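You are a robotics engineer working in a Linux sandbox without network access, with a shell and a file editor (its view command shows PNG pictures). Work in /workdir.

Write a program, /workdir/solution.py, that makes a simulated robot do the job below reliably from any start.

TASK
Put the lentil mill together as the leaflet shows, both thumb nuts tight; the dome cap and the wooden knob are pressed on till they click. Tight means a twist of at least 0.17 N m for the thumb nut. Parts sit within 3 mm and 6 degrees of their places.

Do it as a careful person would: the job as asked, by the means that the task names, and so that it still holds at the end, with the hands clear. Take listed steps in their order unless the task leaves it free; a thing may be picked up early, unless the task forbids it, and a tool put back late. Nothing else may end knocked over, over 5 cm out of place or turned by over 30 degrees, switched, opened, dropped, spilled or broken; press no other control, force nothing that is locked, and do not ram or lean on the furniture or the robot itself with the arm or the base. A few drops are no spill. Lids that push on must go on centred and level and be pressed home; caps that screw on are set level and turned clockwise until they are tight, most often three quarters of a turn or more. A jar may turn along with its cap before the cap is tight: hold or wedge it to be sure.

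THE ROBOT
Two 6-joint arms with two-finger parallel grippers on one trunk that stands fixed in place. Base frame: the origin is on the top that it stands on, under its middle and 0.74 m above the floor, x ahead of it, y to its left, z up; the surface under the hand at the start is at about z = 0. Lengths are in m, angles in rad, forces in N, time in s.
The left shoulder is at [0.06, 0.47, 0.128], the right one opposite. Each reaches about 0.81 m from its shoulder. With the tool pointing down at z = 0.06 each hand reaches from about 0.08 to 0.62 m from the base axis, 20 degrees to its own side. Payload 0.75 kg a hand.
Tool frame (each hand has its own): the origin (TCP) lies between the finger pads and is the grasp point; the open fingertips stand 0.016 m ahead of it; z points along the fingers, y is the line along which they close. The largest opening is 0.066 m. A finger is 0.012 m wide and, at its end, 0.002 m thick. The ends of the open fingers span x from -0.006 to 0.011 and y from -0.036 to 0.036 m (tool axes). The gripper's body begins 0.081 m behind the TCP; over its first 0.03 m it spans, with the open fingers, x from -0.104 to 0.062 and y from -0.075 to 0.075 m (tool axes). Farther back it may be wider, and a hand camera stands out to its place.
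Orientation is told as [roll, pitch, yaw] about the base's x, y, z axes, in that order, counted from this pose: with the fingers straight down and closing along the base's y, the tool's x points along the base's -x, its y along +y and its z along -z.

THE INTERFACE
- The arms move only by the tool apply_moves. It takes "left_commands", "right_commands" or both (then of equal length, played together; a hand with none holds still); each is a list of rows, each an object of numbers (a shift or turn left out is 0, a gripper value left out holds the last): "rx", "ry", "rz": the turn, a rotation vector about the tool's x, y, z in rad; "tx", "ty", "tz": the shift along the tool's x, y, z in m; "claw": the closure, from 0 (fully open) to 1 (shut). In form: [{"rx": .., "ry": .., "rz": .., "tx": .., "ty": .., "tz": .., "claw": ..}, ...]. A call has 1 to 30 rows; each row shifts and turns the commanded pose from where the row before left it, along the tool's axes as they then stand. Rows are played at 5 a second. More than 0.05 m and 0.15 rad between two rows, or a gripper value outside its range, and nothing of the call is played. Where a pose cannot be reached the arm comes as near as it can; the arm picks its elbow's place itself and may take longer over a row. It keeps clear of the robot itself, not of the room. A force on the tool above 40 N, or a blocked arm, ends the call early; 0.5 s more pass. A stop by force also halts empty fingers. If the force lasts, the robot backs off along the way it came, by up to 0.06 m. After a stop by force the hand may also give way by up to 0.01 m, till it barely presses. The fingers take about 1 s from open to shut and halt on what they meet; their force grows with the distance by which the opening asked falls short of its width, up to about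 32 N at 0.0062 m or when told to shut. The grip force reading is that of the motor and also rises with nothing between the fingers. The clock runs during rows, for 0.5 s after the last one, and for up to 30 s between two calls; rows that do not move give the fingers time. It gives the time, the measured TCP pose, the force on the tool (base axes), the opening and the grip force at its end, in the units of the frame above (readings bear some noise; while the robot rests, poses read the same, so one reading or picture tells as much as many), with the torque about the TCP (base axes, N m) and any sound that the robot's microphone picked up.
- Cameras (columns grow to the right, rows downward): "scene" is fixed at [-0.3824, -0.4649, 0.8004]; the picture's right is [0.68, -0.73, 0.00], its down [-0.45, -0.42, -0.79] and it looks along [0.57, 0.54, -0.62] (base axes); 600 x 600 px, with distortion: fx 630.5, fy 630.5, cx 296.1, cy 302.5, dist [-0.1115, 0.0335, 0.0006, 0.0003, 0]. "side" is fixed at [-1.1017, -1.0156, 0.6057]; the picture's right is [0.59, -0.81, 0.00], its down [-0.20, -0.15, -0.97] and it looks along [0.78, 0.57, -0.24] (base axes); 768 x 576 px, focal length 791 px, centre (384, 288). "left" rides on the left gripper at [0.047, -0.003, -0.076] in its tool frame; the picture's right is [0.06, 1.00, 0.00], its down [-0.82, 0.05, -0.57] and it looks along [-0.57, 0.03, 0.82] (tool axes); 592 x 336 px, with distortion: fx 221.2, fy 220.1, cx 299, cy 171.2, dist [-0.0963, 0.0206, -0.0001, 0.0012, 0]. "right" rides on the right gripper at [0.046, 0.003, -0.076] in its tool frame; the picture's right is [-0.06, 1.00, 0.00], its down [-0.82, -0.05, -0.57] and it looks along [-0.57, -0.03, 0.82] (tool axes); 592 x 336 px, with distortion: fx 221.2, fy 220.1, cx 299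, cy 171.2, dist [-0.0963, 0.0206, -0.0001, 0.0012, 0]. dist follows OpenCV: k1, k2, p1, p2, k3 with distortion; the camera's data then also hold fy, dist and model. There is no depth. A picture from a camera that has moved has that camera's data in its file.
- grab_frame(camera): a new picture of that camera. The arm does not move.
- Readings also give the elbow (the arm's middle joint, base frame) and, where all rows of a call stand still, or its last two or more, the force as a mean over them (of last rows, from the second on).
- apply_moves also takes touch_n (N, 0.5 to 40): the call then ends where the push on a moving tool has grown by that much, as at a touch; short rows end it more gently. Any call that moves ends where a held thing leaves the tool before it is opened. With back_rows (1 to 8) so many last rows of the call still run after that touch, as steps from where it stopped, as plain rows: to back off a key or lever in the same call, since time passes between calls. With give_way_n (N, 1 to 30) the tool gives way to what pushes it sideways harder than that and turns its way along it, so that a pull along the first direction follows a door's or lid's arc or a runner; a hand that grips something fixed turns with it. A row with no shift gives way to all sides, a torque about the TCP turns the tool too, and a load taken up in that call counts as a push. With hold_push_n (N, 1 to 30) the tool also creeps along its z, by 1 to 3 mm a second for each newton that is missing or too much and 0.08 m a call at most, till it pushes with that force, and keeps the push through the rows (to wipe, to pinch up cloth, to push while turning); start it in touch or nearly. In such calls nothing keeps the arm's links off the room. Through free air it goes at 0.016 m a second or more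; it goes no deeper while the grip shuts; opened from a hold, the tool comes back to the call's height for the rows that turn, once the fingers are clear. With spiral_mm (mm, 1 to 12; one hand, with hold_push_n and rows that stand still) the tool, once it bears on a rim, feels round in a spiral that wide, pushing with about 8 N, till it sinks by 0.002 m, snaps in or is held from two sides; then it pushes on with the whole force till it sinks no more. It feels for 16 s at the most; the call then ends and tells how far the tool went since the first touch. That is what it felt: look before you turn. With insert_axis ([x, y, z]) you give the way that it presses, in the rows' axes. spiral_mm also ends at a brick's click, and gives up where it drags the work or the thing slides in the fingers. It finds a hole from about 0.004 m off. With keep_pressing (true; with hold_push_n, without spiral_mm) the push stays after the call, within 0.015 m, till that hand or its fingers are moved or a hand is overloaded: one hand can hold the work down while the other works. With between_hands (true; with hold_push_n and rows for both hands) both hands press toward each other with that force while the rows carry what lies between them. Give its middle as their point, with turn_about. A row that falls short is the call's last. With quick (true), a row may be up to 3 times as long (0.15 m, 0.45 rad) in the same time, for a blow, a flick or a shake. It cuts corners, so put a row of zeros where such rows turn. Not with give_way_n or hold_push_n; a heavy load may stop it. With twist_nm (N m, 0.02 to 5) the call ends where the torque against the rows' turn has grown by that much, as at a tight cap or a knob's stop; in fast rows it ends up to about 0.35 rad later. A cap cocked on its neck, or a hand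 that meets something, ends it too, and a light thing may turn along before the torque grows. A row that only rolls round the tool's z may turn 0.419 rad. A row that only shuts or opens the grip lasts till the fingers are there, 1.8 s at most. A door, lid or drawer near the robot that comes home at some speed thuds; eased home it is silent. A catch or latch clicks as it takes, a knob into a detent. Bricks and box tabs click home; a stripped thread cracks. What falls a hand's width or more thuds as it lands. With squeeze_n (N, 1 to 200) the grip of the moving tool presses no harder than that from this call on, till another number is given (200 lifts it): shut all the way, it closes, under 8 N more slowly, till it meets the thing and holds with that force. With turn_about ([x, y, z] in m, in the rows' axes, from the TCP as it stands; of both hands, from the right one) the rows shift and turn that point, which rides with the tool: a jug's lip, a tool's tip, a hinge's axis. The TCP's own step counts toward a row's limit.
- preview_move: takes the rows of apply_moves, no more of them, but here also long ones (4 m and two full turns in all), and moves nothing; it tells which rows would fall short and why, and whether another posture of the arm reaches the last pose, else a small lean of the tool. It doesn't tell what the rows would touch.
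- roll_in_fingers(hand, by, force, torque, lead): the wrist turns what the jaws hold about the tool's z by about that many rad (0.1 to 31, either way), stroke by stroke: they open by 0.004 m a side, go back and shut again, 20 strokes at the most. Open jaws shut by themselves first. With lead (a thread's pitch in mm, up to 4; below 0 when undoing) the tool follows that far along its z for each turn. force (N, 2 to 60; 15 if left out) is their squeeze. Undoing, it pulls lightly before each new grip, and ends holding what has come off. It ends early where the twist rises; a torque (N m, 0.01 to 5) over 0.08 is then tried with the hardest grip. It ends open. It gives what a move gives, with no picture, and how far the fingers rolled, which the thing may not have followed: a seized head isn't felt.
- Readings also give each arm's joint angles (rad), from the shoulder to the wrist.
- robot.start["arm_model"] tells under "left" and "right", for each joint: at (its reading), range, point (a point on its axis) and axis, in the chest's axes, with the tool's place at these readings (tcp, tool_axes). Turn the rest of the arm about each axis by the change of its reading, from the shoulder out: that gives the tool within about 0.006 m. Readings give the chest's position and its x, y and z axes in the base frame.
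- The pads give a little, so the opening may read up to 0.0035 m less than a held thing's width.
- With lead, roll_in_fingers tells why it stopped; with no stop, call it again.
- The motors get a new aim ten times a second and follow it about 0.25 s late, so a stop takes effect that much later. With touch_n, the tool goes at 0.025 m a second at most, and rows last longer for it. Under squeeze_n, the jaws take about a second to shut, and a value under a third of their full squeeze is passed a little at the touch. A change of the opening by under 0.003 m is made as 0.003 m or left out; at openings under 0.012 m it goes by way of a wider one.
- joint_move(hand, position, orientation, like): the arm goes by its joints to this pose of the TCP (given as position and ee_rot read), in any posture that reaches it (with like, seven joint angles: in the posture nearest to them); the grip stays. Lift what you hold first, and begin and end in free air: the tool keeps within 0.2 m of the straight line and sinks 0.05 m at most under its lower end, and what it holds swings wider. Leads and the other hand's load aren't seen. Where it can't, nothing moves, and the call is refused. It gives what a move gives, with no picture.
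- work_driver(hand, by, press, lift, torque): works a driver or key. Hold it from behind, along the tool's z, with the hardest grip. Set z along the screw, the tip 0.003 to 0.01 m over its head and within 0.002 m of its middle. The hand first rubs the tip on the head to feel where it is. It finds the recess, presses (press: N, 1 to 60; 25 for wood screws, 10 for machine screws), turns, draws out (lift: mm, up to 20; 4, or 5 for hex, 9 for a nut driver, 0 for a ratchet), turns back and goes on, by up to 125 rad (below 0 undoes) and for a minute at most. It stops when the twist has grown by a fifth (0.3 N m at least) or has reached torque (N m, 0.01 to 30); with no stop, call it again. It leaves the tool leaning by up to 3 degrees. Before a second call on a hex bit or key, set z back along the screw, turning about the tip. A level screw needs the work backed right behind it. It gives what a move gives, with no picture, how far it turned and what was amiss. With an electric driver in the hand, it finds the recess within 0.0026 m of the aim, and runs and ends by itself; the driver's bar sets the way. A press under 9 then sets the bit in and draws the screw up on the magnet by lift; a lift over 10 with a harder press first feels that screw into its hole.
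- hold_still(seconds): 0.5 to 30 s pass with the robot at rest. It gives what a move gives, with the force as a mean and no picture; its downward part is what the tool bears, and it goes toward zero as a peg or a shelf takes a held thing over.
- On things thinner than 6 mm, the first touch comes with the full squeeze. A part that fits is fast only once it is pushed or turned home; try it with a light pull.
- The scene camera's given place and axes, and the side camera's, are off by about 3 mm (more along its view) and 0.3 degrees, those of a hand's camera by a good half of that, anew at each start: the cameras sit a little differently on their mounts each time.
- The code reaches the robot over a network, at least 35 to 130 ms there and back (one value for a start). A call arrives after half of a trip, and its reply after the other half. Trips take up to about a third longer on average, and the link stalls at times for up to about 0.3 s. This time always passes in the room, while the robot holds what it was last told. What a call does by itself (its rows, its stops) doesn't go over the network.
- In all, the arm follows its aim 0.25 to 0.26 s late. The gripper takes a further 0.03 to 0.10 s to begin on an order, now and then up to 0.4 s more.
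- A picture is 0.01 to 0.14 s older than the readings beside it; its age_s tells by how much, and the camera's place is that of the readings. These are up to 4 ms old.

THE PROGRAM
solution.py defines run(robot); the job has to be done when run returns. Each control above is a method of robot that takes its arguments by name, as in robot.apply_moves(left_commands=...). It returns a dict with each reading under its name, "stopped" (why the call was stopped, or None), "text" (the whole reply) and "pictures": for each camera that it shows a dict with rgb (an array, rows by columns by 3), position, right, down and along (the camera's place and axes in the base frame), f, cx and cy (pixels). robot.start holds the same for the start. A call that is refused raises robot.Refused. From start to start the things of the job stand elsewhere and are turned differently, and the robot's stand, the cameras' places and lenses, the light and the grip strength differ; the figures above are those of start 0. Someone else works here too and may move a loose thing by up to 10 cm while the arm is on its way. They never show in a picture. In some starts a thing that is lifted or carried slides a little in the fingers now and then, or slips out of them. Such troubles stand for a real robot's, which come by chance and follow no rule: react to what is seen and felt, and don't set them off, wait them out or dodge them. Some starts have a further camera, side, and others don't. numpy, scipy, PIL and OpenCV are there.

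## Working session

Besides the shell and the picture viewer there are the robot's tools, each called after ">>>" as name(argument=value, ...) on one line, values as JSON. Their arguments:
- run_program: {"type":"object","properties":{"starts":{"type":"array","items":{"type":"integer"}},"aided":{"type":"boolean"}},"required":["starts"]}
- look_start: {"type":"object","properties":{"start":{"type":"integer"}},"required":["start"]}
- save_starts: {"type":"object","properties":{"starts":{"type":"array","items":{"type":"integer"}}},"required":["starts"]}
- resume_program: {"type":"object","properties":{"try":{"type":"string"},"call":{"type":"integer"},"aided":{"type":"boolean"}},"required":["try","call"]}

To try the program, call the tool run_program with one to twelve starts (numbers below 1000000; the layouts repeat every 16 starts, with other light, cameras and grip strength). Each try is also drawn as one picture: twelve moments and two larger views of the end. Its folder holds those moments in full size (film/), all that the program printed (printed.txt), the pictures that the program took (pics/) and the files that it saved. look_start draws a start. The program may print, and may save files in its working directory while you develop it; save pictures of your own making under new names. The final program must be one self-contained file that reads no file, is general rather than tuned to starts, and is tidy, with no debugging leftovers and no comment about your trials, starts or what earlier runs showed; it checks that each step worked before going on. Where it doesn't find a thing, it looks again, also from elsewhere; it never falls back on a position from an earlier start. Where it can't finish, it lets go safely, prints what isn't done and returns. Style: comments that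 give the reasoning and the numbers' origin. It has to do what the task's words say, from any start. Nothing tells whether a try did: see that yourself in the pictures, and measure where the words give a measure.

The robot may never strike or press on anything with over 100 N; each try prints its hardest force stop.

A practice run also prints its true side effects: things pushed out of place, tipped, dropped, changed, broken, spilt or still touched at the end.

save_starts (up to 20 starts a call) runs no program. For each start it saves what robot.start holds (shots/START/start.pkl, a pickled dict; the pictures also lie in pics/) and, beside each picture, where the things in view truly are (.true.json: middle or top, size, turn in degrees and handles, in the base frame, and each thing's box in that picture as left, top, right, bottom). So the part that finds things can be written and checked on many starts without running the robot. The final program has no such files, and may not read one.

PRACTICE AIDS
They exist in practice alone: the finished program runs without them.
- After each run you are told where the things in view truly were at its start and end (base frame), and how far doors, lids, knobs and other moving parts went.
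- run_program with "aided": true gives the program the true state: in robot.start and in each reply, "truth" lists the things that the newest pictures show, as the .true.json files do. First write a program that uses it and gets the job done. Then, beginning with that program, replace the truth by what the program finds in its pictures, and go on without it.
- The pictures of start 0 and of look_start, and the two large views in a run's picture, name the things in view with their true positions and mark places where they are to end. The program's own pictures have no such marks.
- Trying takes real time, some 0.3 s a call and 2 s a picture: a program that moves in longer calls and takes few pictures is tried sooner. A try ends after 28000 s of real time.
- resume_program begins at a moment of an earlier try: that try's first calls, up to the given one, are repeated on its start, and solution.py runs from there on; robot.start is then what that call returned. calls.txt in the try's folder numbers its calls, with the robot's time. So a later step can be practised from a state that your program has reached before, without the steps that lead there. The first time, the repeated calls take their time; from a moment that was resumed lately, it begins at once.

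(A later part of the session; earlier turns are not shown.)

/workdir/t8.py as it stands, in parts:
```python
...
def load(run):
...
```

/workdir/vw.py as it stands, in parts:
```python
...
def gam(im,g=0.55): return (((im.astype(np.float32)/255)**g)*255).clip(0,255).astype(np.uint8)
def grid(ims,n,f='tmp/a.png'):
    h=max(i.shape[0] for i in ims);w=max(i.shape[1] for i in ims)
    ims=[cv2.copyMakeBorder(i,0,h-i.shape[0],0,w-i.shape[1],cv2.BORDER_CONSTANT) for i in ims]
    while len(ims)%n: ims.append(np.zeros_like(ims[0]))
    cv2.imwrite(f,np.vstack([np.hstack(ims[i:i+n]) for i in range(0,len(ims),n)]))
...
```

```bash
cd /workdir && sed -n 125,440p src/j_job.py | grep -v "# DEV"
```

```text
    def slide_in(self, arm):
        """The drawer's back end is set on the plinth's ledge and slid in as far as the fingers can follow."""
        part = arm.held
        self.travel(arm, self.drawer_pose(arm, self.rig.mill @ part.seat, (-0.095, 0, 0.02)))
        place = self.take_aim(arm)
        arm.glide(self.drawer_pose(arm, place, (-0.0915, 0, 0.007)), speed=0.03, rest=2)
        place = self.take_aim(arm)
        arm.poise(self.drawer_pose(arm, place, (-0.0915, 0, 0.001)), apply(arm.grip, (0.087, 0, 0)), 0.006, 1.0 * MM)
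        arm.dip(arm.pose[2, 3] - self.drawer_pose(arm, place, (-0.0915, 0, 0.0005))[2, 3])
        reached = self.feed(arm, place, -0.041, (0.0006, 0.0))
        if reached < -0.055:
            arm.glide(self.drawer_pose(arm, place, (-0.1, 0, 0.002)), speed=0.03)
            raise Trouble('the drawer does not go in')
        self.let_go(arm, 'perched', play=0.01)
        part.place = place @ frame((reached, 0, 0))

    def sight_drawer(self, part):
        """Looks at the drawer in its opening, from over its knob; gives how far it is from home (below 0)."""
        arm, place = self.left, self.rig.mill @ part.seat
        out = min(0.0, (inverse(place) @ part.place)[0, 3])
        self.travel(arm, place @ frame((out - 0.019, 0, 0.063), HAND_DOWN), DRAWER_KNOB.jaws)
        shot = arm.look()
        place, edge = self.mill_in(shot) @ part.seat, frame((-0.0095, 0, 0))
        # From 41 mm out it tips over the plinth's edge, till its back end has used up the opening's 2.3 mm of play.
        guesses = [place @ edge @ frame(R=turn((0, -tilt, 0))) @ inverse(edge) @ frame((x, 0, 0))
                   for x in np.arange(-0.076, 0.001, 0.002) for tilt in (0, 0.0023 / (0.0965 + x) * (x < -0.037))]
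        info, others = belief(shot, (0.001, 0.001, 0.0004), (0.004, 0.004, 0.01)), self.screens(shot, part)
        sight = max((Sight(shot, DRAWER_FRONT, inverse(shot.pose) @ guess, info, others=others, reaches=(3, 2))
                     for guess in guesses), key=Sight.evidence)
        if sight.score < 0.35:
            part.lose()
            raise Trouble('the drawer is not in its opening')
        part.place = sight.place
        return (inverse(place) @ sight.place)[0, 3]

    def push_drawer(self, part):
        """One look at the drawer in its opening; unless it is home, it is taken by its knob and slid on."""
        arm, place = self.left, self.rig.mill @ part.seat
        self.make_way(arm)
        out = self.sight_drawer(part)
        if out > -0.002:   # the sight is good to 0.7 mm
            part.state, part.place = 'fitted', place
            return
        # The hand leans back as far as the arm allows: upright, the fingers would meet the mill's front.
        for lean in (-0.3, -0.2, -0.1):
            grip = grip_pose(DRAWER_KNOB, 0.0, lean)
            if arm.rough(part.place @ grip, 0.02) is not None:
                break
        arm.glide(lifted(part.place @ grip, 0.03), rest=0)
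        self.close_on(arm, part, part.place, DRAWER_KNOB, grip)
        try:
            self.feed(arm, place, 0.0, (0.0, 0.001))
        finally:
            arm.relax()
            arm.fingers(0.027)
            arm.held, part.state, part.place = None, 'perched', arm.pose @ arm.grip
            arm.glide(nudge(arm.pose, np.r_[-0.008 * place[:3, 0] + 0.04 * UP, 0, 0, 0]))

    def drawer_pose(self, arm, place, offset):
        """The tool's pose for the drawer at offset from its place.

        The opening is only 2 mm higher than the drawer. So it goes in with its back end 3 mm low, which
        then surely lies on the ledge (it turns in the fingers as need be), and is levelled once inside.
        """
        pivot = frame(DRAWER.hold.point)
        pitch = np.interp(offset[0], (-0.08, -0.055), (0.052, 0.012))
        return place @ frame(offset) @ pivot @ frame(R=turn((0, pitch, 0))) @ inverse(arm.grip @ pivot)

    def feed(self, arm, place, end, lead):
        """Slides the held drawer on toward end, step by step, steering it along; gives how far it came.

        Its front is kept 1.2 mm high: else its back end would rise against the spindle's bearing, or its
        front plate meet the plinth. lead (y, z) makes up for the arm's straying as it sets off.
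        """
        track = np.array([0, 0, 0.0012])
        steer, sideways = track + (0, *lead), [0.0018, -0.0018, 0.0032, -0.0032, 0.0]

        def where():
            return apply(inverse(place) @ arm.pose @ arm.grip, DRAWER.hold.point) - DRAWER.hold.point

        def slide(x):
            arm.glide(self.drawer_pose(arm, place, steer + (x, 0, 0)), speed=0.025,
                      start=self.drawer_pose(arm, place, steer + (where()[0], 0, 0)))

        while True:
            before = where()[0]
            last = end - before < 0.016
            slide(end + (0.007 if end == 0 else 0.003) if last else before + 0.013)
            at = where()
            stuck, inside = last or at[0] - before < 0.005, at[0] > -0.085
            if stuck and (at[0] > end - 0.004 or not sideways):
                return at[0]
            if inside:
                track[1:] = 0, max(track[2], 0.0012) + 0.0007 * stuck
            else:
                # It has met a side of the opening. Raised now, its back end would meet the top as well.
                track[1:] = sideways[0] if sideways else 0, min(track[2], at[2]) - 0.0003
            if stuck:
                slide(at[0] - 0.006)
                sideways.pop(0)
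            steer[1:] += np.array([0.6 if inside else 0.9, 0.6]) * (track - at)[1:]
            steer = steer.clip(track - 0.003, track + 0.003)

    # ---- the thumb nuts

    def regrip(self, arm, place, level):
        """Lets go of the nut, turns the hand back above it, and grips it again on the stud's axis.

        Gives the twist that the empty wrist's own friction reads as.
        """
        arm.relax()   # else a finger would stay on the nut, and draw it off if its thread has not yet taken
        arm.fingers(NUT_ON_STUD.width + 0.008)
        arm.dip(-0.011, 0.03)
        arm.anchor()
        arm.roll(-WRIST_END * arm.chain.senses[5])
        friction = -arm.twist
        tool = lifted(frame(place[:3, 3]) @ grip_pose(NUT_ON_STUD, yaw_of(arm.pose @ frame(R=HAND_DOWN)), 0.0), level)
        arm.poise(tool, (0, 0, 0.012), 0.011, 1.2 * MM)
        arm.dip(arm.pose[2, 3] - tool[2, 3], 0.03)
        arm.fingers(0.0)
        if not NUT_ON_STUD.fits(arm.opening):
            raise Trouble('the nut is not in the fingers')
        arm.grip = inverse(arm.pose) @ lifted(place, level)
        return friction

    def run_down(self, arm, free):
        """One stroke of the wrist: quick for the free rad that are sure to be left, then slow. Tells if it stopped."""
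        clockwise = arm.chain.senses[5]
        for end, step in ((min(WRIST_END, arm.q[5] * clockwise + free), 0.4), (WRIST_END, 0.12)):
            if end > arm.q[5] * clockwise + 0.05:
                arm.roll(end * clockwise, step, twist_nm=0.08)
                if arm.reply['stopped']:
                    return True
        return False

    def tighten(self, arm, friction):
        """Turns on in short, brisk steps, in which the pads slip least; gives the twist that the nut took at each."""
        twists = [0.0]
        while len(twists) < 6 and np.mean(twists[-2:]) < WELL_TIGHT and twists[-1] < WELL_TIGHT + 0.08:
            arm.roll(arm.aim_q[5] + 0.2 * arm.chain.senses[5], twist_nm=1.0)
            twists.append(arm.twist - friction)
            # Once the pads slip the nut gets no tighter, and they would walk off it.
            slipping = max(twists) > max(0.15, twists[-1] + 0.08) or arm.opening < NUT_ON_STUD.width - 0.003
            if slipping or arm.reply['stopped']:
                break
        return twists

    def screw_on(self, arm, place):
        """Turns the nut down in strokes of the wrist, and tightens it."""
        if not self.wiggle(arm, place, 0.009, 0.0):
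            raise Trouble('the nut does not go onto its stud')
        part, frictions, passes, seated = arm.held, [], 0, False
        left = NUT_TURNS
        if part.on_stud:
            left = np.clip((part.place[2, 3] - place[2, 3] - 0.0015) / NUT_PITCH, 0, NUT_TURNS)
        part.on_stud = True
        try:
            for stroke in range(18):
                if stroke or left < NUT_TURNS or abs(arm.grip[0, 3]) > 0.002:
                    frictions.append(self.regrip(arm, place, max(0.0, left) * NUT_PITCH))
                start = arm.q[5]
                if seated:
                    twists = self.tighten(arm, np.median(frictions))
                    # Readings scatter by 0.04 N m, so it takes two: in a row, or from two strokes if the pads slip.
                    passes += max(twists) > TIGHT + 0.03
                    if np.mean(twists[-2:]) >= WELL_TIGHT or passes == 2:
                        break
                    seated = passes or max(twists) > 0.12
                else:
                    seated = self.run_down(arm, (left - 0.3) * 2 * np.pi)
                left -= abs(arm.q[5] - start) / (2 * np.pi)
            else:
                raise Trouble('the nut does not get tight')
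        finally:
            self.release(arm, place, 'perched')
        part.state = 'fitted'

    # ---- the crank, which turns freely with the spindle

    def swing(self):
        """How far the crank is turned from its place."""
        crank = self.part(CRANK)
        return yaw_of(inverse(self.rig.mill @ crank.seat) @ crank.place)

    def sight_crank(self, shot, mill, model=CAPPED_CRANK, turns=np.arange(-np.pi, np.pi, 0.05), bends=(0.0,)):
        """Fits the crank at one of turns, bent down by one of bends; None if it isn't made out."""
        crank = self.part(CRANK)
        guesses = [mill @ crank.seat @ frame(yaw=t) @ CRANK_SAG @ frame(R=turn((0, bend, 0)))
                   for t in turns for bend in bends]
        # The spindle has a millimetre of play.
        sight = seek(shot, model, guesses, belief(shot, (0.001, 0.001, 0.0007), (0.01, 0.01, 0.1)), 3,
                     self.screens(shot, crank, self.part(CAP), *self.those('perched')), 10, rank=Sight.evidence)
        return sight if sight and sight.score > 0.45 and sight.count > 100 else None

    def survey_crank(self):
        """Looks down on the crank, from one side after another, and sees whether the knob is still on it."""
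        crank, knob = self.part(CRANK), self.part(KNOB)
        for yaw in (0.0, -1.5, -0.7, 0.7):
            shot = self.view(self.left, (self.rig.mill @ crank.seat)[:3, 3], yaw, 0.0, 0.16)
            bare = shot and self.sight_crank(shot, self.rig.mill)
            knobbed = shot and knob.state == 'perched' and self.sight_crank(shot, self.rig.mill, KNOBBED_CRANK)
            if bare or knobbed:
                sight = max(filter(None, (bare, knobbed)), key=Sight.evidence)
                crank.place, self.crank_seen = sight.place, True
                if sight is knobbed:
                    knob.place = upright(crank.place @ frame(np.array([CRANK_LENGTH, 0, 13]) * MM))
                elif knob.state == 'perched':
                    knob.lose()
                return
        raise Trouble('the crank is not made out')

    def turn_crank(self):
        """Takes the crank by its bar and turns it back toward its place, by 1 rad at most."""
        arm, crank, swing = self.left, self.part(CRANK), self.swing()
        stops = [self.rig.mill @ crank.seat @ frame(yaw=swing - t) for t in np.linspace(0, np.clip(swing, -1, 1), 6)]
        planner = Planner(self, crank)
        plan = planner.carry(arm, stops[0], grips_for(CRANK, CRANK.holds[:1]), stops[-1:], planner.on_mill)
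        if plan is NO_PLAN:
            raise Trouble('no grip suits the crank where it is')
        self.travel(arm, lifted(stops[0] @ plan.grip, headroom(CRANK, stops[0], plan.grip)), plan.hold.jaws)
        self.crank_seen = False
        try:
            arm.arrive(stops[0] @ plan.grip, 0.005 * UP)
            arm.fingers(0.0, squeeze=10)
            for start, stop in zip(stops, stops[1:]):
                arm.glide(stop @ plan.grip, speed=0.02, start=start @ plan.grip, rest=0)
            arm.relax()
        finally:
            arm.fingers(plan.hold.jaws)
            self.rise_clear(arm)

    # ---- the cap and the knob

    def press_on(self, arm, place):
        """The cap slides on freely, and clicks under a push of some 10 N."""
        for push in (8, 14, 20, 26):
            arm.feel(push, 4)
            if clicked(arm.heard):
                return self.release(arm, place)
            if np.hypot(*gap(arm.pose @ arm.grip, place)[:2]) > 0.005:
                break   # it has slid off the spindle's end
        raise Trouble('the cap does not click')

    def set_knob(self, arm, place):
        """Only slides the knob onto its pin: pushed from above, the crank would prise the cap off."""
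        self.sink(arm, place, 0.0015)
        # Were it on top of the pin, it would have bent the crank down.
        sight = self.sight_crank(arm.look(), self.rig.mill, turns=self.swing() + np.linspace(-0.3, 0.3, 13),
                                 bends=np.linspace(0, 0.2, 5))
        self.crank_seen = False
        if not sight or (arm.pose @ arm.grip)[2, 3] > apply(sight.place, PIN_TOP)[2] - 0.006:
            raise Trouble('the knob does not go onto its pin')
        self.release(arm, place, 'perched')

    def pinch_knob(self, knob):
        """The right hand, held level, presses the knob home: one finger on it, one under the crank."""
        arm = self.right
        self.make_way(arm)
        stack = KNOB_HEIGHT + 0.0115   # from the crank's underside to the knob's top
        middle = (KNOB_HEIGHT - stack / 2) * UP
        ahead = unit((knob.place[:3, 3] - arm.chain.shoulder) * (1, 1, 0))
        R = np.array([np.cross(UP, ahead), UP, ahead]).T

        def tool(back, up=0.0):
            return frame(knob.place[:3, 3] + middle - R @ (0.002, -up, 0.007 + back), R)

        def aim_from(back):
            """Sights the knob, and gives the shift that would turn the crank to its place."""
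            arm.glide(tool(back), speed=0.08, rest=2)
            shot = arm.look()
            self.sight_mill(shot)
            sight = seek(shot, KNOB.model, [knob.place], belief(shot, (0.004, 0.001, 0.003), 0.02), 10,
                         self.screens(shot, knob))
            if not sight or sight.score < 0.4:
                raise Trouble('the knob is not where it was')
            knob.place = upright(sight.place)
            return self.rig.mill[:3, 0] * (knob.seat - inverse(self.rig.mill) @ knob.place)[0, 3]

        high = arm.need(tool(0.06, 0.11))
        ready, home, self.crank_seen = self.cruising(arm, high), False, False
        self.travel(arm, ready, 0.056)
        arm.anchor(high)
        try:
            aim_from(0.055)
            for allowed in (0.0, 0.0015, 0.002, 0.003, 0.004):
                swing = aim_from(0.025)
                if home and np.linalg.norm(swing) < allowed:
                    knob.state = 'fitted'
                    return
                arm.arrive(tool(0.0), -0.006 * ahead)
                arm.fingers(0.0)
                # Short of its click the knob stands 1.5 mm higher; the pads give by 1 mm.
                home = clicked(self.left.heard + arm.heard) and abs(arm.opening - stack + 0.001) < 0.002
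                if np.linalg.norm(swing) > 0.0012:
                    # The pads' give and the spindle's play take up 1.5 mm of the hand's way.
                    arm.glide(nudge(arm.pose, np.r_[swing + 0.0015 * unit(swing), 0, 0, 0]), speed=0.01)
                    knob.place = nudge(knob.place, np.r_[swing, 0, 0, 0])
                arm.relax()
                arm.fingers(0.056)
            raise Trouble('the knob does not click')
        finally:
            arm.glide(tool(0.055), width=0.056)
            arm.glide(tool(0.06, 0.11), speed=0.08)
```

```bash
cd /workdir && sed -n '500,560p' runs/033_start123/calls.txt | awk '{printf "%s | ", $0; if (NR%4==0) print ""}'; ls runs/033_start123/pics | grep png | sed -n '60,86p' | tr '\n' ' '; cat vw.py
```

```text
500 947.4 s grab_frame | 501 949.4 s apply_moves | 502 950.3 s apply_moves | 503 951.5 s apply_moves | 
504 953.0 s apply_moves | 505 953.1 s grab_frame | 506 954.8 s apply_moves | 507 955.6 s joint_move | 
508 960.0 s apply_moves | 509 960.1 s grab_frame | 510 962.8 s apply_moves | 511 963.8 s apply_moves | 
512 965.1 s apply_moves | 513 966.7 s apply_moves | 514 967.6 s joint_move | 515 972.0 s apply_moves | 
516 972.8 s joint_move | 517 977.2 s apply_moves | 518 977.2 s grab_frame | 519 978.8 s apply_moves | 
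520 978.9 s grab_frame | 521 981.0 s apply_moves | 522 982.6 s apply_moves | 523 982.7 s grab_frame | 
524 984.3 s apply_moves | 525 985.1 s joint_move | 526 988.4 s apply_moves | 527 988.4 s grab_frame | 
528 990.8 s apply_moves | 529 990.9 s grab_frame | 530 994.0 s apply_moves | 531 996.6 s apply_moves | 
532 999.1 s apply_moves | 533 1001.7 s apply_moves | 534 1003.6 s apply_moves | 535 1007.6 s apply_moves | 
536 1007.7 s grab_frame | 537 1009.8 s apply_moves | 538 1009.8 s grab_frame | 539 1011.1 s apply_moves | 
540 1012.4 s apply_moves | 541 1014.2 s apply_moves | 542 1015.0 s joint_move | 543 1016.8 s apply_moves | 
544 1016.8 s grab_frame | 545 1020.0 s joint_move | 546 1024.6 s apply_moves | 547 1024.6 s grab_frame | 
548 1028.4 s joint_move | 549 1031.8 s apply_moves | 550 1031.8 s grab_frame | 551 1038.5 s joint_move | 
552 1041.3 s apply_moves | 553 1041.4 s grab_frame | 554 1046.3 s joint_move | 555 1049.7 s apply_moves | 
556 1049.8 s grab_frame | 557 1056.2 s joint_move | 558 1059.2 s apply_moves | 559 1060.0 s joint_move | 
560 1063.4 s apply_moves | 271_left.png 274_left.png 278_left.png 280_left.png 287_left.png 295_right.png 298_right.png 303_right.png 313_left.png 317_left.png 321_left.png 323_left.png 416_left.png 419_left.png 424_left.png 426_left.png 432_left.png 525_left.png 529_left.png 533_left.png 535_left.png 539_left.png 540_left.png 549_right.png 551_right.png 556_right.png 560_right.png import cv2,numpy as np,pickle
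def gam(im,g=0.55): return (((im.astype(np.float32)/255)**g)*255).clip(0,255).astype(np.uint8)
def grid(ims,n,f='tmp/a.png'):
    h=max(i.shape[0] for i in ims);w=max(i.shape[1] for i in ims)
    ims=[cv2.copyMakeBorder(i,0,h-i.shape[0],0,w-i.shape[1],cv2.BORDER_CONSTANT) for i in ims]
    while len(ims)%n: ims.append(np.zeros_like(ims[0]))
    cv2.imwrite(f,np.vstack([np.hstack(ims[i:i+n]) for i in range(0,len(ims),n)]))
def bgr(p): return np.ascontiguousarray(p['rgb'][:,:,::-1])
```

```bash
cd /workdir && ls runs/033_start123/pics | grep png | tr '\n' ' ' | cut -c1-1500; cat runs/033_start123/pics/525_left.json; echo; python3 - <<'EOF'
from vw import *
import glob
fs=[f'runs/033_start123/pics/{n}_left.png' for n in (525,529,533,535,539,540)]
ims=[]
for f in fs:
    im=gam(cv2.imread(f),0.6)[60:336,150:450];im=cv2.resize(im,None,fx=2,fy=2,interpolation=cv2.INTER_CUBIC);cv2.putText(im,f[-12:-9],(5,20),0,0.7,(0,255,255),2);ims.append(im)
grid(ims,3)
EOF
```

```text
000_left.png 000_right.png 000_scene.png 000_side.png 003_scene.png 007_right.png 011_right.png 014_right.png 018_right.png 022_right.png 025_right.png 032_left.png 035_left.png 039_left.png 043_left.png 046_left.png 050_left.png 054_left.png 057_left.png 061_left.png 065_left.png 069_left.png 076_right.png 079_right.png 086_left.png 092_right.png 095_right.png 101_left.png 106_left.png 110_left.png 113_left.png 118_left.png 126_left.png 129_left.png 134_left.png 136_left.png 155_left.png 169_left.png 173_left.png 175_left.png 179_left.png 183_left.png 186_left.png 191_left.png 198_left.png 200_left.png 203_left.png 208_left.png 210_left.png 219_left.png 228_right.png 230_right.png 235_right.png 239_right.png 249_left.png 252_left.png 257_left.png 259_left.png 264_left.png 271_left.png 274_left.png 278_left.png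 280_left.png 287_left.png 295_right.png 298_right.png 303_right.png 313_left.png 317_left.png 321_left.png 323_left.png 416_left.png 419_left.png 424_left.png 426_left.png 432_left.png 525_left.png 529_left.png 533_left.png 535_left.png 539_left.png 540_left.png 549_right.png 551_right.png 556_right.png 560_right.png 569_left.png 571_left.png 574_left.png 578_left.png 580_left.png 588_left.png 590_left.png 596_left.png 599_left.png 602_left.png 605_left.png 609_left.png 614_right.png 617_right.png 620_right.png 623_right.png 630_left.png 633_left.png 636_left.png 641_right.png 646_left.png 649_left.png 652_left.png 658_right.png 661_right.png 664_right.png 667_right.pn
{"position": [0.2852, 0.0181, 0.123], "right": [0.3592, -0.9333, 0.0054], "down": [-0.7626, -0.2902, 0.578], "along": [-0.5379, -0.2116, -0.8159], "f": 221.2, "cx": 299.0, "cy": 171.2, "fy": 220.1, "dist": [-0.0963, 0.0206, -0.0001, 0.0012, 0], "model": "radial", "age_s": 0.046}
```

View /workdir/tmp/a.png

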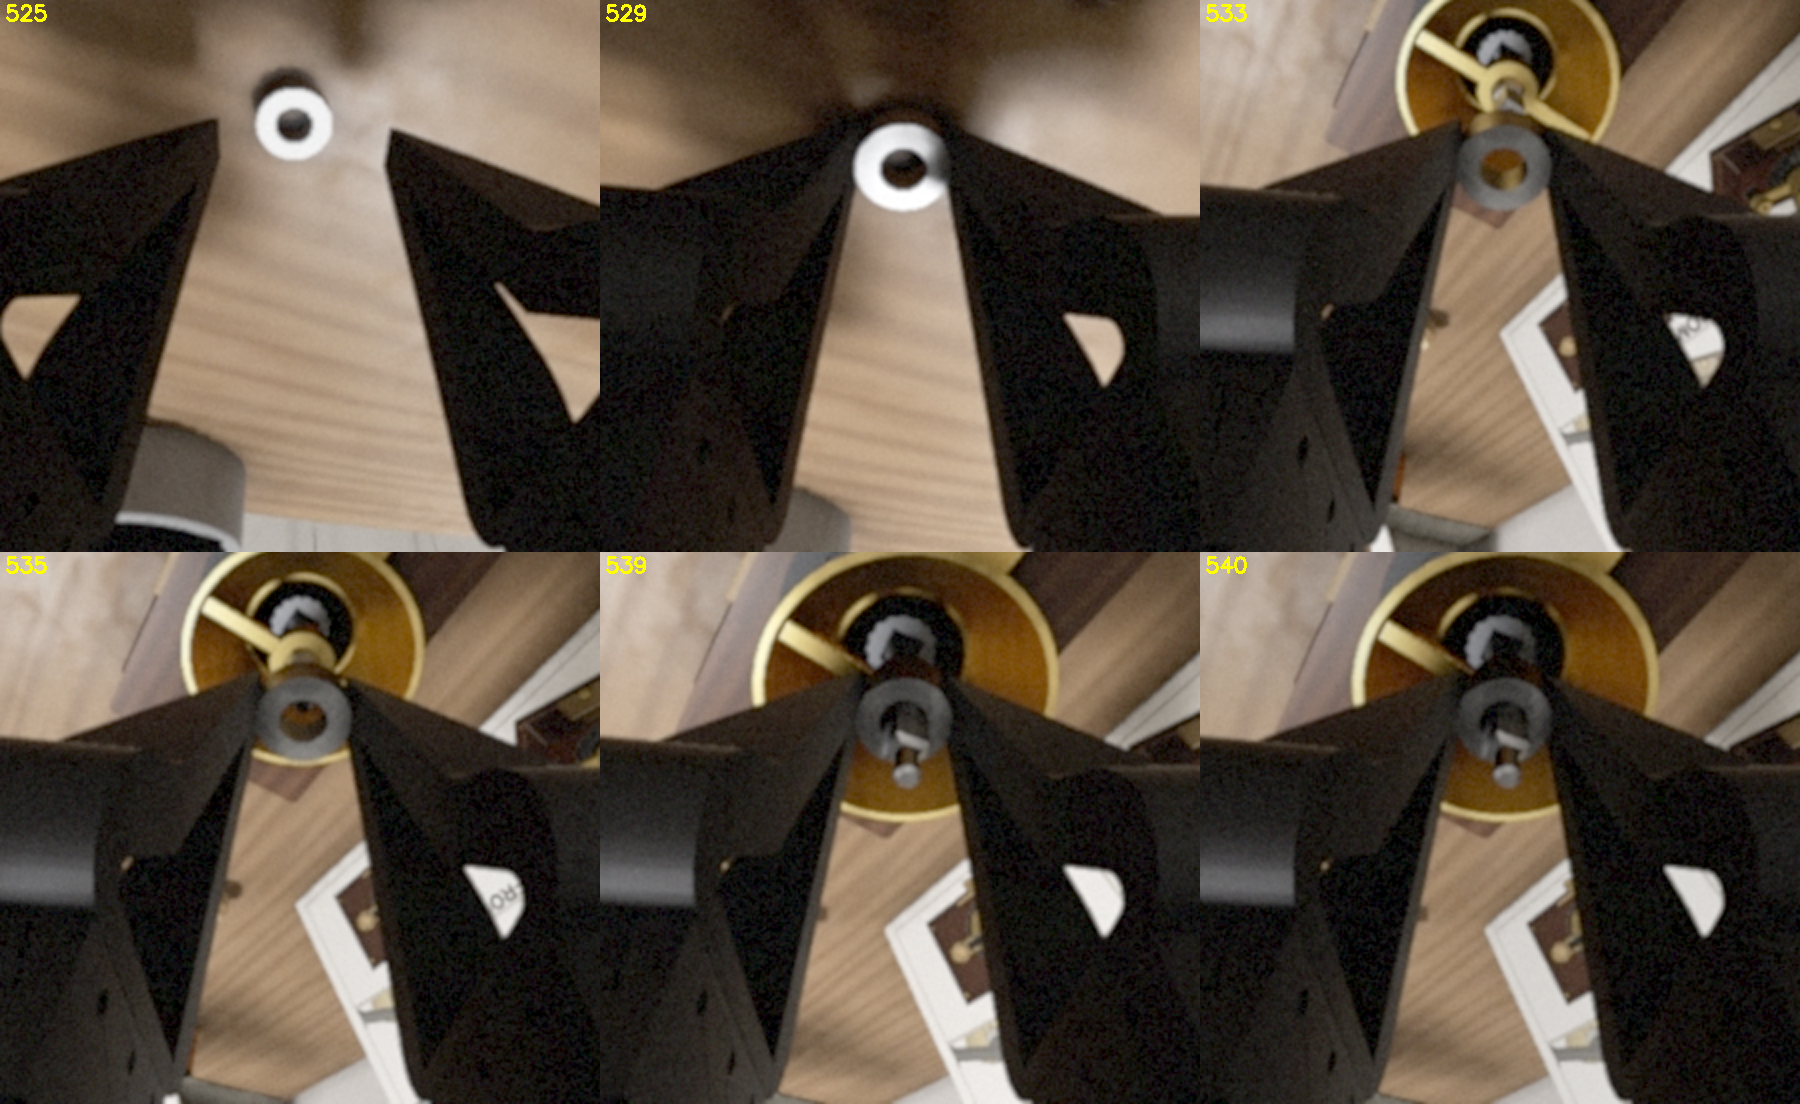

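```bash
cd /workdir && python3 - <<'EOF'
from vw import *
import glob
fs=[f'runs/033_start123/pics/{n}_left.png' for n in (574,578,580,588,590,596)]
ims=[]
for f in fs:
    im=gam(cv2.imread(f),0.6)[0:260,180:420];im=cv2.resize(im,None,fx=2,fy=2,interpolation=cv2.INTER_CUBIC);cv2.putText(im,f[-12:-9],(5,20),0,0.7,(0,255,255),2);ims.append(im)
grid(ims,3)
EOF
```

```text
(no output)
```

View /workdir/tmp/a.png

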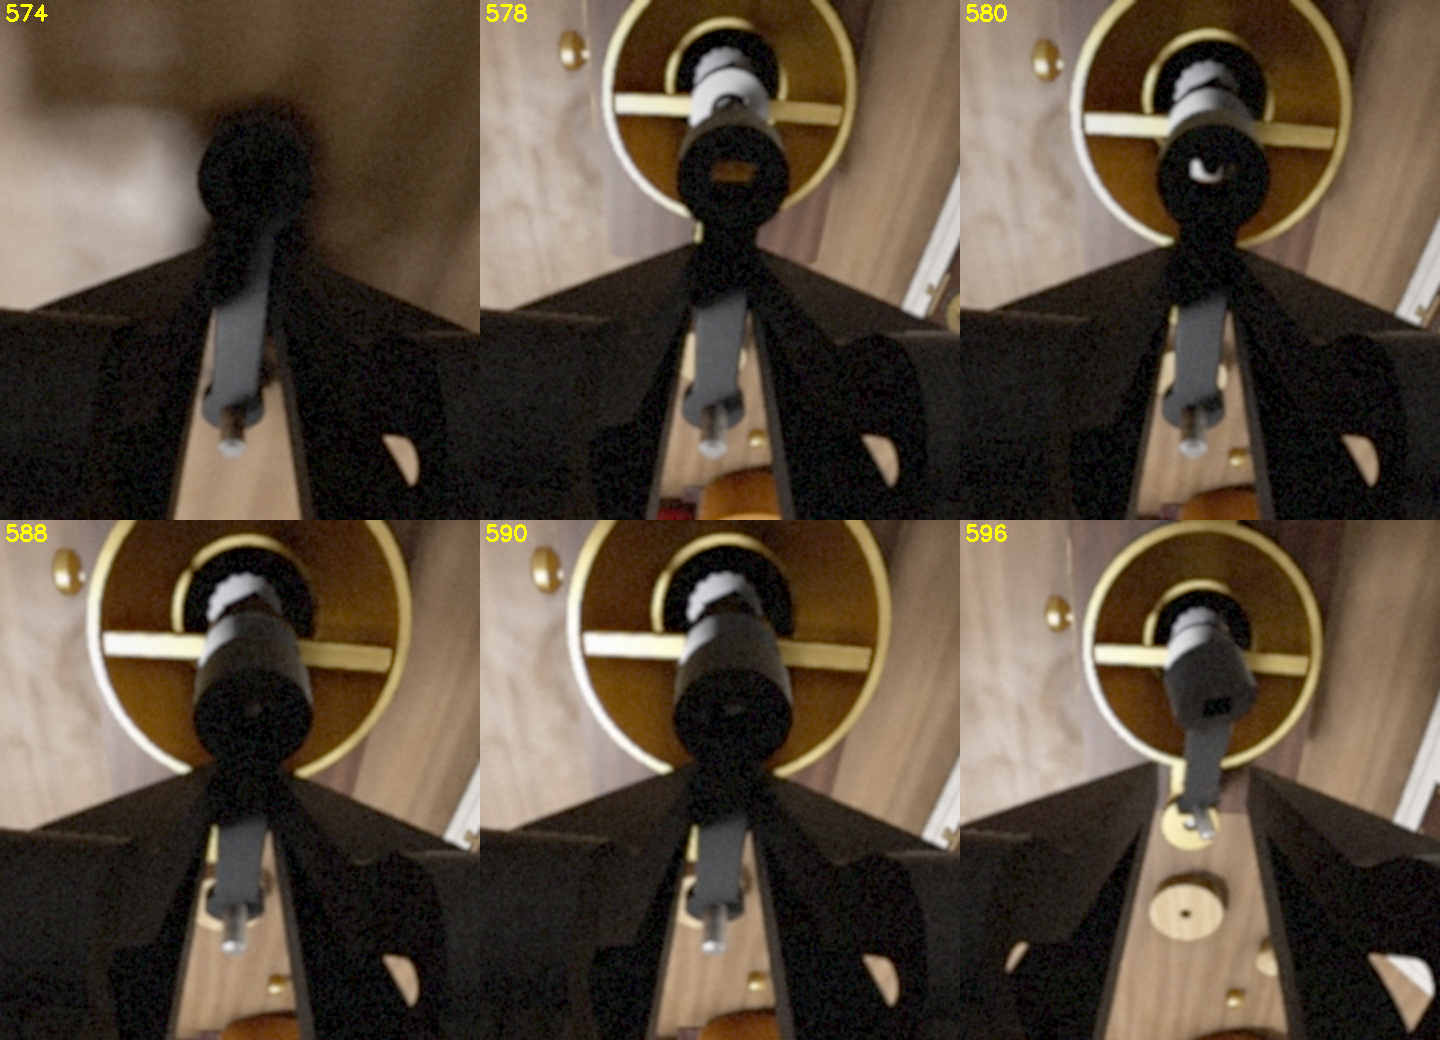

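```bash
cd /workdir && python3 - <<'EOF'
from vw import *
import glob,json
ns=(179,186,191,208,210,219,257,264,278,287)
ims=[]
for n in ns:
    f=f'runs/033_start123/pics/{n}_left.png';j=json.load(open(f[:-3]+'json'))
    im=gam(cv2.imread(f),0.55)[30:210,210:390];im=cv2.resize(im,None,fx=2,fy=2,interpolation=cv2.INTER_CUBIC)
    cv2.putText(im,'%d yaw %.0f'%(n,np.degrees(np.arctan2(j['right'][1],j['right'][0]))),(5,20),0,0.6,(0,255,255),2);ims.append(im)
grid(ims,5)
for n in (578,580,588,590,596): print(n,json.load(open(f'runs/033_start123/pics/{n}_left.json'))['position'])
EOF
sed -n '/^SPINDLE/,/^RING/p;/^CRANK/,/^CAP /p' src/b_models.py | cut -c1-150; sed -n 215,230p src/b_models.py
```

```text
578 [0.3417, 0.1005, 0.2572]
580 [0.3428, 0.1012, 0.241]
588 [0.3427, 0.0986, 0.2241]
590 [0.3424, 0.0994, 0.2242]
596 [0.3444, 0.0955, 0.2635]
CRANK_LENGTH = 64.0


def mill_model():
    shapes = [
        Block((FRONT, -85, PLINTH), (-FRONT, 85, DECK), skip=('-z',), bore=20),
        Block((-61.5, -97.3, 0), (61.5, 97.3, PLINTH), skip=('+z',), pitch=6),
        Lathe([(41.9, DECK), (17.8, DECK), (17.8, DECK - 20)], rims=[0, 1], pitch=2.5),
        Lathe([(33, DECK), (33, DECK + 8), (26, DECK + 8), (26, DECK)], rims=[1, 2], slot=5, pitch=2.5),
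        Lathe([(9, BEARING), (5.3, BEARING)]),
        Wire([(FRONT - 0.3, y, DECK + z) for y, z in ((22.2, -16.4), (22.2, -3.9), (-22.2, -3.9), (-22.2, -16.4))],
             pitch=2.5),
        Wire([(FRONT, y, z) for y, z in ((31, PLINTH), (31, 41.8), (-31, 41.8), (-31, PLINTH))], False, 2.5)]
    for side in (-1, 1):
        shapes.append(Lathe([(10.8, DECK), (8.8, DECK + 4), (8.9, POST_TOP + 0.2), (3, POST_TOP + 0.2), (3, STUD_TOP),
                             (0, STUD_TOP)], rims=[0, 2, 4], place=frame((0, side * STUD_Y * MM, 0))))
        shapes += [Wire([(end * 32.6, side * 5, DECK + 8), (end * 25.6, side * 5, DECK + 8)], False)
                   for end in (-1, 1)]
    return Model(*shapes)


def drawer_model():
    """Origin behind the front plate, whose rounded top seems 1.7 mm lower than it is; x runs toward the back."""
    return Model(
        Block((0, -28, 0), (88.4, -24, 32), skip=('+y', '-x', '+x')),
        Block((0, 24, 0), (88.4, 28, 32), skip=('-y', '-x', '+x')),
        Block((84.2, -28, 0), (88.4, 28, 32), skip=('-x',)),
        *[Wire([(4, -24, z), (84.2, -24, z), (84.2, 24, z), (4, 24, z)], pitch=3) for z in (4, 32)],
        Block((-6, -32.5, 0), (-0.2, 32.5, 35.3)),
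        Lathe([(4.5, 6), (4.5, 11.3), (8.4, 15.3), (8.4, 20.5), (4.2, 22.6), (0, 22.6)], rims=[2],
              place=frame((0, 0, 18.8 * MM), turn((0, -np.pi / 2, 0)))))


def spindle_model():
    """Origin under its shoulder."""
    return Model(
        Lathe([(0, -12), (5, -12), (5, 0), (8, 0), (8, 10), (0, 10)], rims=[1, 3, 4], pitch=1),
        Block((-5, -5, 10), (5, 5, 25.9), 1),
        Lathe([(5, 25.9), (5, 76.3), (0, 76.3)], rims=[1]),
        Block((-3.5, -3.5, 76.3), (3.5, 3.5, 86.7), 1),
        Lathe([(2.3, 88.2), (2.3, 95.5), (1.8, 96), (0, 96)], rims=[0, 2], pitch=0.8))


def hopper_model():
    """The ears lie along x, the hub's two spokes along y."""
    ears = (-STUD_Y, STUD_Y)
    return Model(
        Lathe([(22.5, 3.5), (22.2, 12), (36.1, 36), (33.9, 36), (19.5, 12), (18.9, 3.5), (18.9, 0)],
              rims=[0, 2, 3, 5], pitch=2),
        Plate((*ears, 8.9), [(-STUD_Y, 12.1), (0, 27), (STUD_Y, 12.1)], 0, 3.5, 2, bore=19.4),
        Lathe([(9.6, 26.2), (9.6, 36), (5.4, 36), (5.4, 26.2)], rims=[0, 1, 2]),
        *[Lathe([(3.35, 3.5), (3.35, 0)], rims=[0], place=frame((x * MM, 0, 0))) for x in ears],
        *[Block((-2.5, y, 31), (2.5, y + 20.4, 34.5), 2, skip=('-y', '+y')) for y in (-30, 9.6)])


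def ring_model():
    """The lugs lie along x."""
    return Model(Lathe([(23.9, 0), (23.9, 19.9), (18.9, 19.9), (15.7, 0), (23.9, 0)], rims=range(4)),
                 Block((23.9, -4, 0), (31, 4, 6.8), 1.2, skip=('-x',)),
                 Block((-31, -4, 0), (-23.9, 4, 6.8), 1.2, skip=('+x',)))


def crank_model():
    """Origin in the square hole; x runs toward the pin."""
    return Model(Plate((0, CRANK_LENGTH, 5.5), [(0, 10.5), (CRANK_LENGTH, 8.9)], 6, 11.5),
                 Lathe([(0, 0), (10.5, 0), (10.5, 11.4)], rims=[1]),
                 Wire(square(3.72, 0), pitch=1), Wire(square(3.72, 11.5), pitch=1),
                 Lathe([(3.4, 0), (3.4, 11.5), (3.4, 24), (2.3, 25), (0, 25)], rims=[0, 1, 3], pitch=1,
                       place=frame((CRANK_LENGTH * MM, 0, 0))))


def dome(height):
    return Lathe([(3, 0), (8.6, 0), (8.5, 8.6), (8, 10.4), (6.8, 12.8), (3.8, 14.5), (0, 15)], rims=[0, 1], pitch=0.7,
                 place=frame(height * MM * UP))


def knob_body(x, z):
    return Lathe([(4.3, 0), (8.2, 0), (10.2, 6.4), (13.1, 14.7), (13.4, 21.6), (12, 23.7), (8, 29.2), (0, 29.2)],
                 rims=[0, 1, 6], pitch=1, place=frame((x * MM, 0, z * MM)))


MILL = mill_model()
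MILL_BOX = Block((-58, -92, 0), (58, 92, DECK + 8))
LEAFLET_SIZE = (154, 211, 261)   # a board that leans back; its upper corner from the middle of its lower edge
LEAFLET = Model(Wire(np.array(LEAFLET_SIZE) * [(0, -1, 0), (0, 1, 0), (1, 1, 1), (1, -1, 1)], pitch=6))
BLOCK = Model(Lathe([(27, -BLOCK_TOP), (27, 0), (0, 0)], rims=[0, 1], pitch=2))


# Leans of the hand about its closing axis, in the order tried: upright is best, leaning reaches farther.
LEANS = (0.0, -0.1, 0.1, -0.2, 0.2, -0.35, 0.35, -0.5, 0.5, -0.65, -0.8)


class Hold:
    """A way to hold a part: the pads close on point, across width, with the fingertips no lower than floor.

    spins lists the hand's headings in the part's frame, where only some will do; across is the strain
    of a heading along the part's y. The point lies ahead of the wrist's axis, along the tool's x, by as
    much as the middle of the pads does.
    """

    def __init__(self, point, width, floor, spins=np.arange(24) * np.pi / 12, leans=LEANS, ahead=2.0, across=0.0):
        self.point, self.spins, self.leans, self.across = np.array(point) * MM, spins, leans, across
        self.width, self.floor, self.ahead = width * MM, floor * MM, ahead * MM
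        self.jaws = min(FULL_OPENING, self.width + 0.018)   # the opening with which the hand comes down
        self.snug = copy(self)   # the same, for where there is little room
        self.snug.jaws, self.snug.snug = min(FULL_OPENING, self.width + 0.01), self.snug

    def fits(self, opening):
        """Whether shut fingers that read opening have the part between them; the pads give by up to 3.5 mm."""
        return max(0.001, self.width - 0.005) < opening < self.width + 0.003


class Kind:
    """A sort of part. The first of its holds is for fitting it; the others will do for moving it about.

    fold is the order of its symmetry about z (0: round). After a fall it may also come to rest
    tilted about its y by one of tilts, or about its x by one of rolls (degrees).
    """

    def __init__(self, name, model, fold, *holds, tilts=(), rolls=()):
        self.name, self.model, self.fold = name, model, fold
        self.holds, self.hold = holds, holds[0]
        self.cloud = model.cloud()
        self.rests = [self.resting(turn(np.radians(t)))
                      for t in [(0, 0, 0)] + [(0, t, 0) for t in tilts] + [(t, 0, 0) for t in rolls]]

    def resting(self, R):
        """The pose with axes R in which it lies on the table, in the middle of its footprint."""
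        cloud = self.cloud @ R.T
        return frame(-cloud.min(0) - np.ptp(cloud, axis=0) * (0.5, 0.5, 0), R)

    def foot(self, place):
        return apply(place, self.cloud)[:, 2].min()

    def top(self, place):
        return apply(place, self.cloud)[:, 2].max()

    def grounded(self, place, like):
        """place, put back on what the part rests on at like."""
        place = upright(place) if stands(like) else place
        return lifted(place, self.foot(like) - self.foot(place))

    def turns(self, step=np.pi / 12):
        """The turns about z that leave it looking the same."""
        return np.arange(0, 2 * np.pi - 1e-6, 2 * np.pi / self.fold if self.fold else step)


ALONG, ACROSS = (0, np.pi), (np.pi / 2, -np.pi / 2)
# Only with the hand headed like the drawer does its camera show the mill's opening. Leaning
# forward, the fingers would meet the mill; leaning far back, the drawer's front plate.
DRAWER = Kind('flour drawer', drawer_model(), 1, Hold((19, 0, 20), 56.2, 10, (0,), (0, -0.1, -0.2)),
              *[Hold((x, 0, 20), 56.2, 10, ALONG) for x in (42, 72)], Hold((85.1, 0, 25), 4.2, 16, ACROSS),
              *[Hold((42, y, 25), 4.2, 16, ALONG) for y in (-26, 26)])
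DRAWER_KNOB = Hold((-19, 0, 18.5), 16.8, 0)
# All that shows of the drawer once it is in, as seen from over its knob: edges that are rounded seem to lie lower.
DRAWER_FRONT = Model(Block((-6.3, -32.7, 0.5), (0, 32.7, 35.4), 1.2),
                     Lathe([(4.5, 6.3), (4.5, 15.1), (8.4, 15.1), (8.4, 20.3), (2.5, 23.5), (0, 23.5)], rims=[2, 4],
                           pitch=1.2, place=frame((0, 0, 18.3 * MM), turn((0, -np.pi / 2, 0)))))
SPINDLE = Kind('spindle', spindle_model(), 4, Hold((0, 0, 58), 10, 40), tilts=[92.5])
SPINDLE = Kind('spindle', spindle_model(), 4, Hold((0, 0, 58), 10, 40), tilts=[92.5])
CONE = Kind('cone burr', Model(Lathe([(0, 0), (14, 0), (14, 10), (10.2, 20), (0, 20)], rims=[1, 3]),
CONE = Kind('cone burr', Model(Lathe([(0, 0), (14, 0), (14, 10), (10.2, 20), (0, 20)], rims=[1, 3]),
                               Wire(square(5.2, 0), pitch=1), Wire(square(5.2, 20), pitch=1)),
                               Wire(square(5.2, 0), pitch=1), Wire(square(5.2, 20), pitch=1)),
            4, Hold((0, 0, 8), 28.3, 2.5), tilts=[90, 111, 180])
            4, Hold((0, 0, 8), 28.3, 2.5), tilts=[90, 111, 180])
# On the ring the fingertips stay clear of its seat's rim. Its lugs have 1 mm of play, best judged from along them.
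# On the ring the fingertips stay clear of its seat's rim. Its lugs have 1 mm of play, best judged from along them.
RING = Kind('ring burr', ring_model(), 2, Hold((0, 0, 15), 47.8, 11.5, across=0.4), rolls=[90, 180])
RING = Kind('ring burr', ring_model(), 2, Hold((0, 0, 15), 47.8, 11.5, across=0.4), rolls=[90, 180])
HOPPER = Kind('hopper', hopper_model(), 2, Hold((0, 0, 30), 19.2, 24, ACROSS), Hold((0, 0, 30), 19.2, 24))
# A nut is turned about the wrist's axis: the hand is upright, and the nut on that axis or nearly.
NUT = Kind('thumb nut', Model(Lathe([(3.6, 0), (6.8, 0), (6.8, 5), (11.7, 5), (11.7, 15), (3.1, 15), (3.6, 0)],
                                    rims=range(6), pitch=1)),
           0, Hold((0, 0, 15), 23.7, 7, leans=(0,), ahead=1.0), Hold((0, 0, 13), 23.7, 5), tilts=[45, 90, 180])
NUT_ON_STUD = Hold((0, 0, 15), 23.7, 8, ahead=0.0)
COLLAR = Kind('spacer collar', Model(Lathe([(10.55, 0), (10.55, 9.8), (5.15, 9.8), (5.15, 0), (10.55, 0)],
                                           rims=[0, 1, 2], pitch=1)), 0, Hold((0, 0, 7), 21, 2), tilts=[90])
CRANK = Kind('mill crank', crank_model(), 1, Hold((25, 0, 8), 11, 2.5, ALONG), Hold((45, 0, 8), 11, 2.5, ALONG),
             Hold((0, 0, 8), 21, 2.5), Hold((CRANK_LENGTH, 0, 20), 6.8, 13.5), tilts=[190], rolls=[90, -90])
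CAP = Kind('dome cap', Model(dome(0)), 0, Hold((0, 0, 6), 17, 2), tilts=[90, 180])
SPINDLE_IN_BLOCK = Model(*SPINDLE.model.shapes, *BLOCK.shapes)
CAPPED_CRANK = Model(*CRANK.model.shapes, dome(11.7))
KNOBBED_CRANK = Model(*CAPPED_CRANK.shapes, knob_body(CRANK_LENGTH, 13))
CRANK_SAG = frame(R=turn((0, 0.05, 0)))   # the play on its square lets the crank hang by 3 degrees
CRANK_SAG = frame(R=turn((0, 0.05, 0)))   # the play on its square lets the crank hang by 3 degrees
PIN_TOP = np.array([CRANK_LENGTH, 0, 25]) * MM
PIN_TOP = np.array([CRANK_LENGTH, 0, 25]) * MM




def seat(x, y, z, yaw=0.0):
def seat(x, y, z, yaw=0.0):
    return frame(np.array([x, y, z]) * MM, yaw=yaw)
    return frame(np.array([x, y, z]) * MM, yaw=yaw)




# The leaflet's steps, with each part's place in the mill's frame. The crank points at the right-hand stud.
# The leaflet's steps, with each part's place in the mill's frame. The crank points at the right-hand stud.
STEPS = [(DRAWER, seat(FRONT, 0, PLINTH)),
STEPS = [(DRAWER, seat(FRONT, 0, PLINTH)),
         (SPINDLE, seat(0, 0, BEARING)),
         (SPINDLE, seat(0, 0, BEARING)),
         (CONE, seat(0, 0, DECK)),
         (CONE, seat(0, 0, DECK)),
         (RING, seat(0, 0, DECK)),
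         (RING, seat(0, 0, DECK)),
         (HOPPER, seat(0, 0, POST_TOP, np.pi / 2)),
         (HOPPER, seat(0, 0, POST_TOP, np.pi / 2)),
         (NUT, seat(0, STUD_Y, POST_TOP + 3.5)),
         (NUT, seat(0, STUD_Y, POST_TOP + 3.5)),
         (NUT, seat(0, -STUD_Y, POST_TOP + 3.5)),
         (NUT, seat(0, -STUD_Y, POST_TOP + 3.5)),
         (COLLAR, seat(0, 0, POST_TOP + 36)),
         (COLLAR, seat(0, 0, POST_TOP + 36)),
         (CRANK, seat(0, 0, BEARING + 76.7, -np.pi / 2)),
         (CRANK, seat(0, 0, BEARING + 76.7, -np.pi / 2)),
         (CAP, seat(0, 0, BEARING + 88)),
         (CAP, seat(0, 0, BEARING + 88)),
         (KNOB, seat(0, -CRANK_LENGTH - 1.2, BEARING + 85.2, -np.pi / 2))]
         (KNOB, seat(0, -CRANK_LENGTH - 1.2, BEARING + 85.2, -np.pi / 2))]


# For each part: how high over its seat it must arrive to clear what it goes onto, and the heights
# For each part: how high over its seat it must arrive to clear what it goes onto, and the heights
# over its seat at which it meets a close fit (mm).
# over its seat at which it meets a close fit (mm).
WAYS_IN = {SPINDLE: (32, (12,)),
WAYS_IN = {SPINDLE: (32, (12,)),
           CONE: (86, (78, 66.3, 16)),
           CONE: (86, (78, 66.3, 16)),
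           RING: (86, (8,)),
           RING: (86, (8,)),
           HOPPER: (66, (31.8, 20.1, 14.8)),
           HOPPER: (66, (31.8, 20.1, 14.8)),
           NUT: (11.3, (11.3,)),
           NUT: (11.3, (11.3,)),
           COLLAR: (30, (22, 10.3)),
           COLLAR: (30, (22, 10.3)),
           CRANK: (19.7, (11.7,)),
           CRANK: (19.7, (11.7,)),
           CAP: (8, (8,)),
           CAP: (8, (8,)),
           KNOB: (13.3, (13.3,))}
           KNOB: (13.3, (13.3,))}


         (CRANK, seat(0, 0, BEARING + 76.7, -np.pi / 2)),
         (CAP, seat(0, 0, BEARING + 88)),
         (KNOB, seat(0, -CRANK_LENGTH - 1.2, BEARING + 85.2, -np.pi / 2))]

# For each part: how high over its seat it must arrive to clear what it goes onto, and the heights
# over its seat at which it meets a close fit (mm).
WAYS_IN = {SPINDLE: (32, (12,)),
           CONE: (86, (78, 66.3, 16)),
           RING: (86, (8,)),
           HOPPER: (66, (31.8, 20.1, 14.8)),
           NUT: (11.3, (11.3,)),
           COLLAR: (30, (22, 10.3)),
           CRANK: (19.7, (11.7,)),
           CAP: (8, (8,)),
           KNOB: (13.3, (13.3,))}
```

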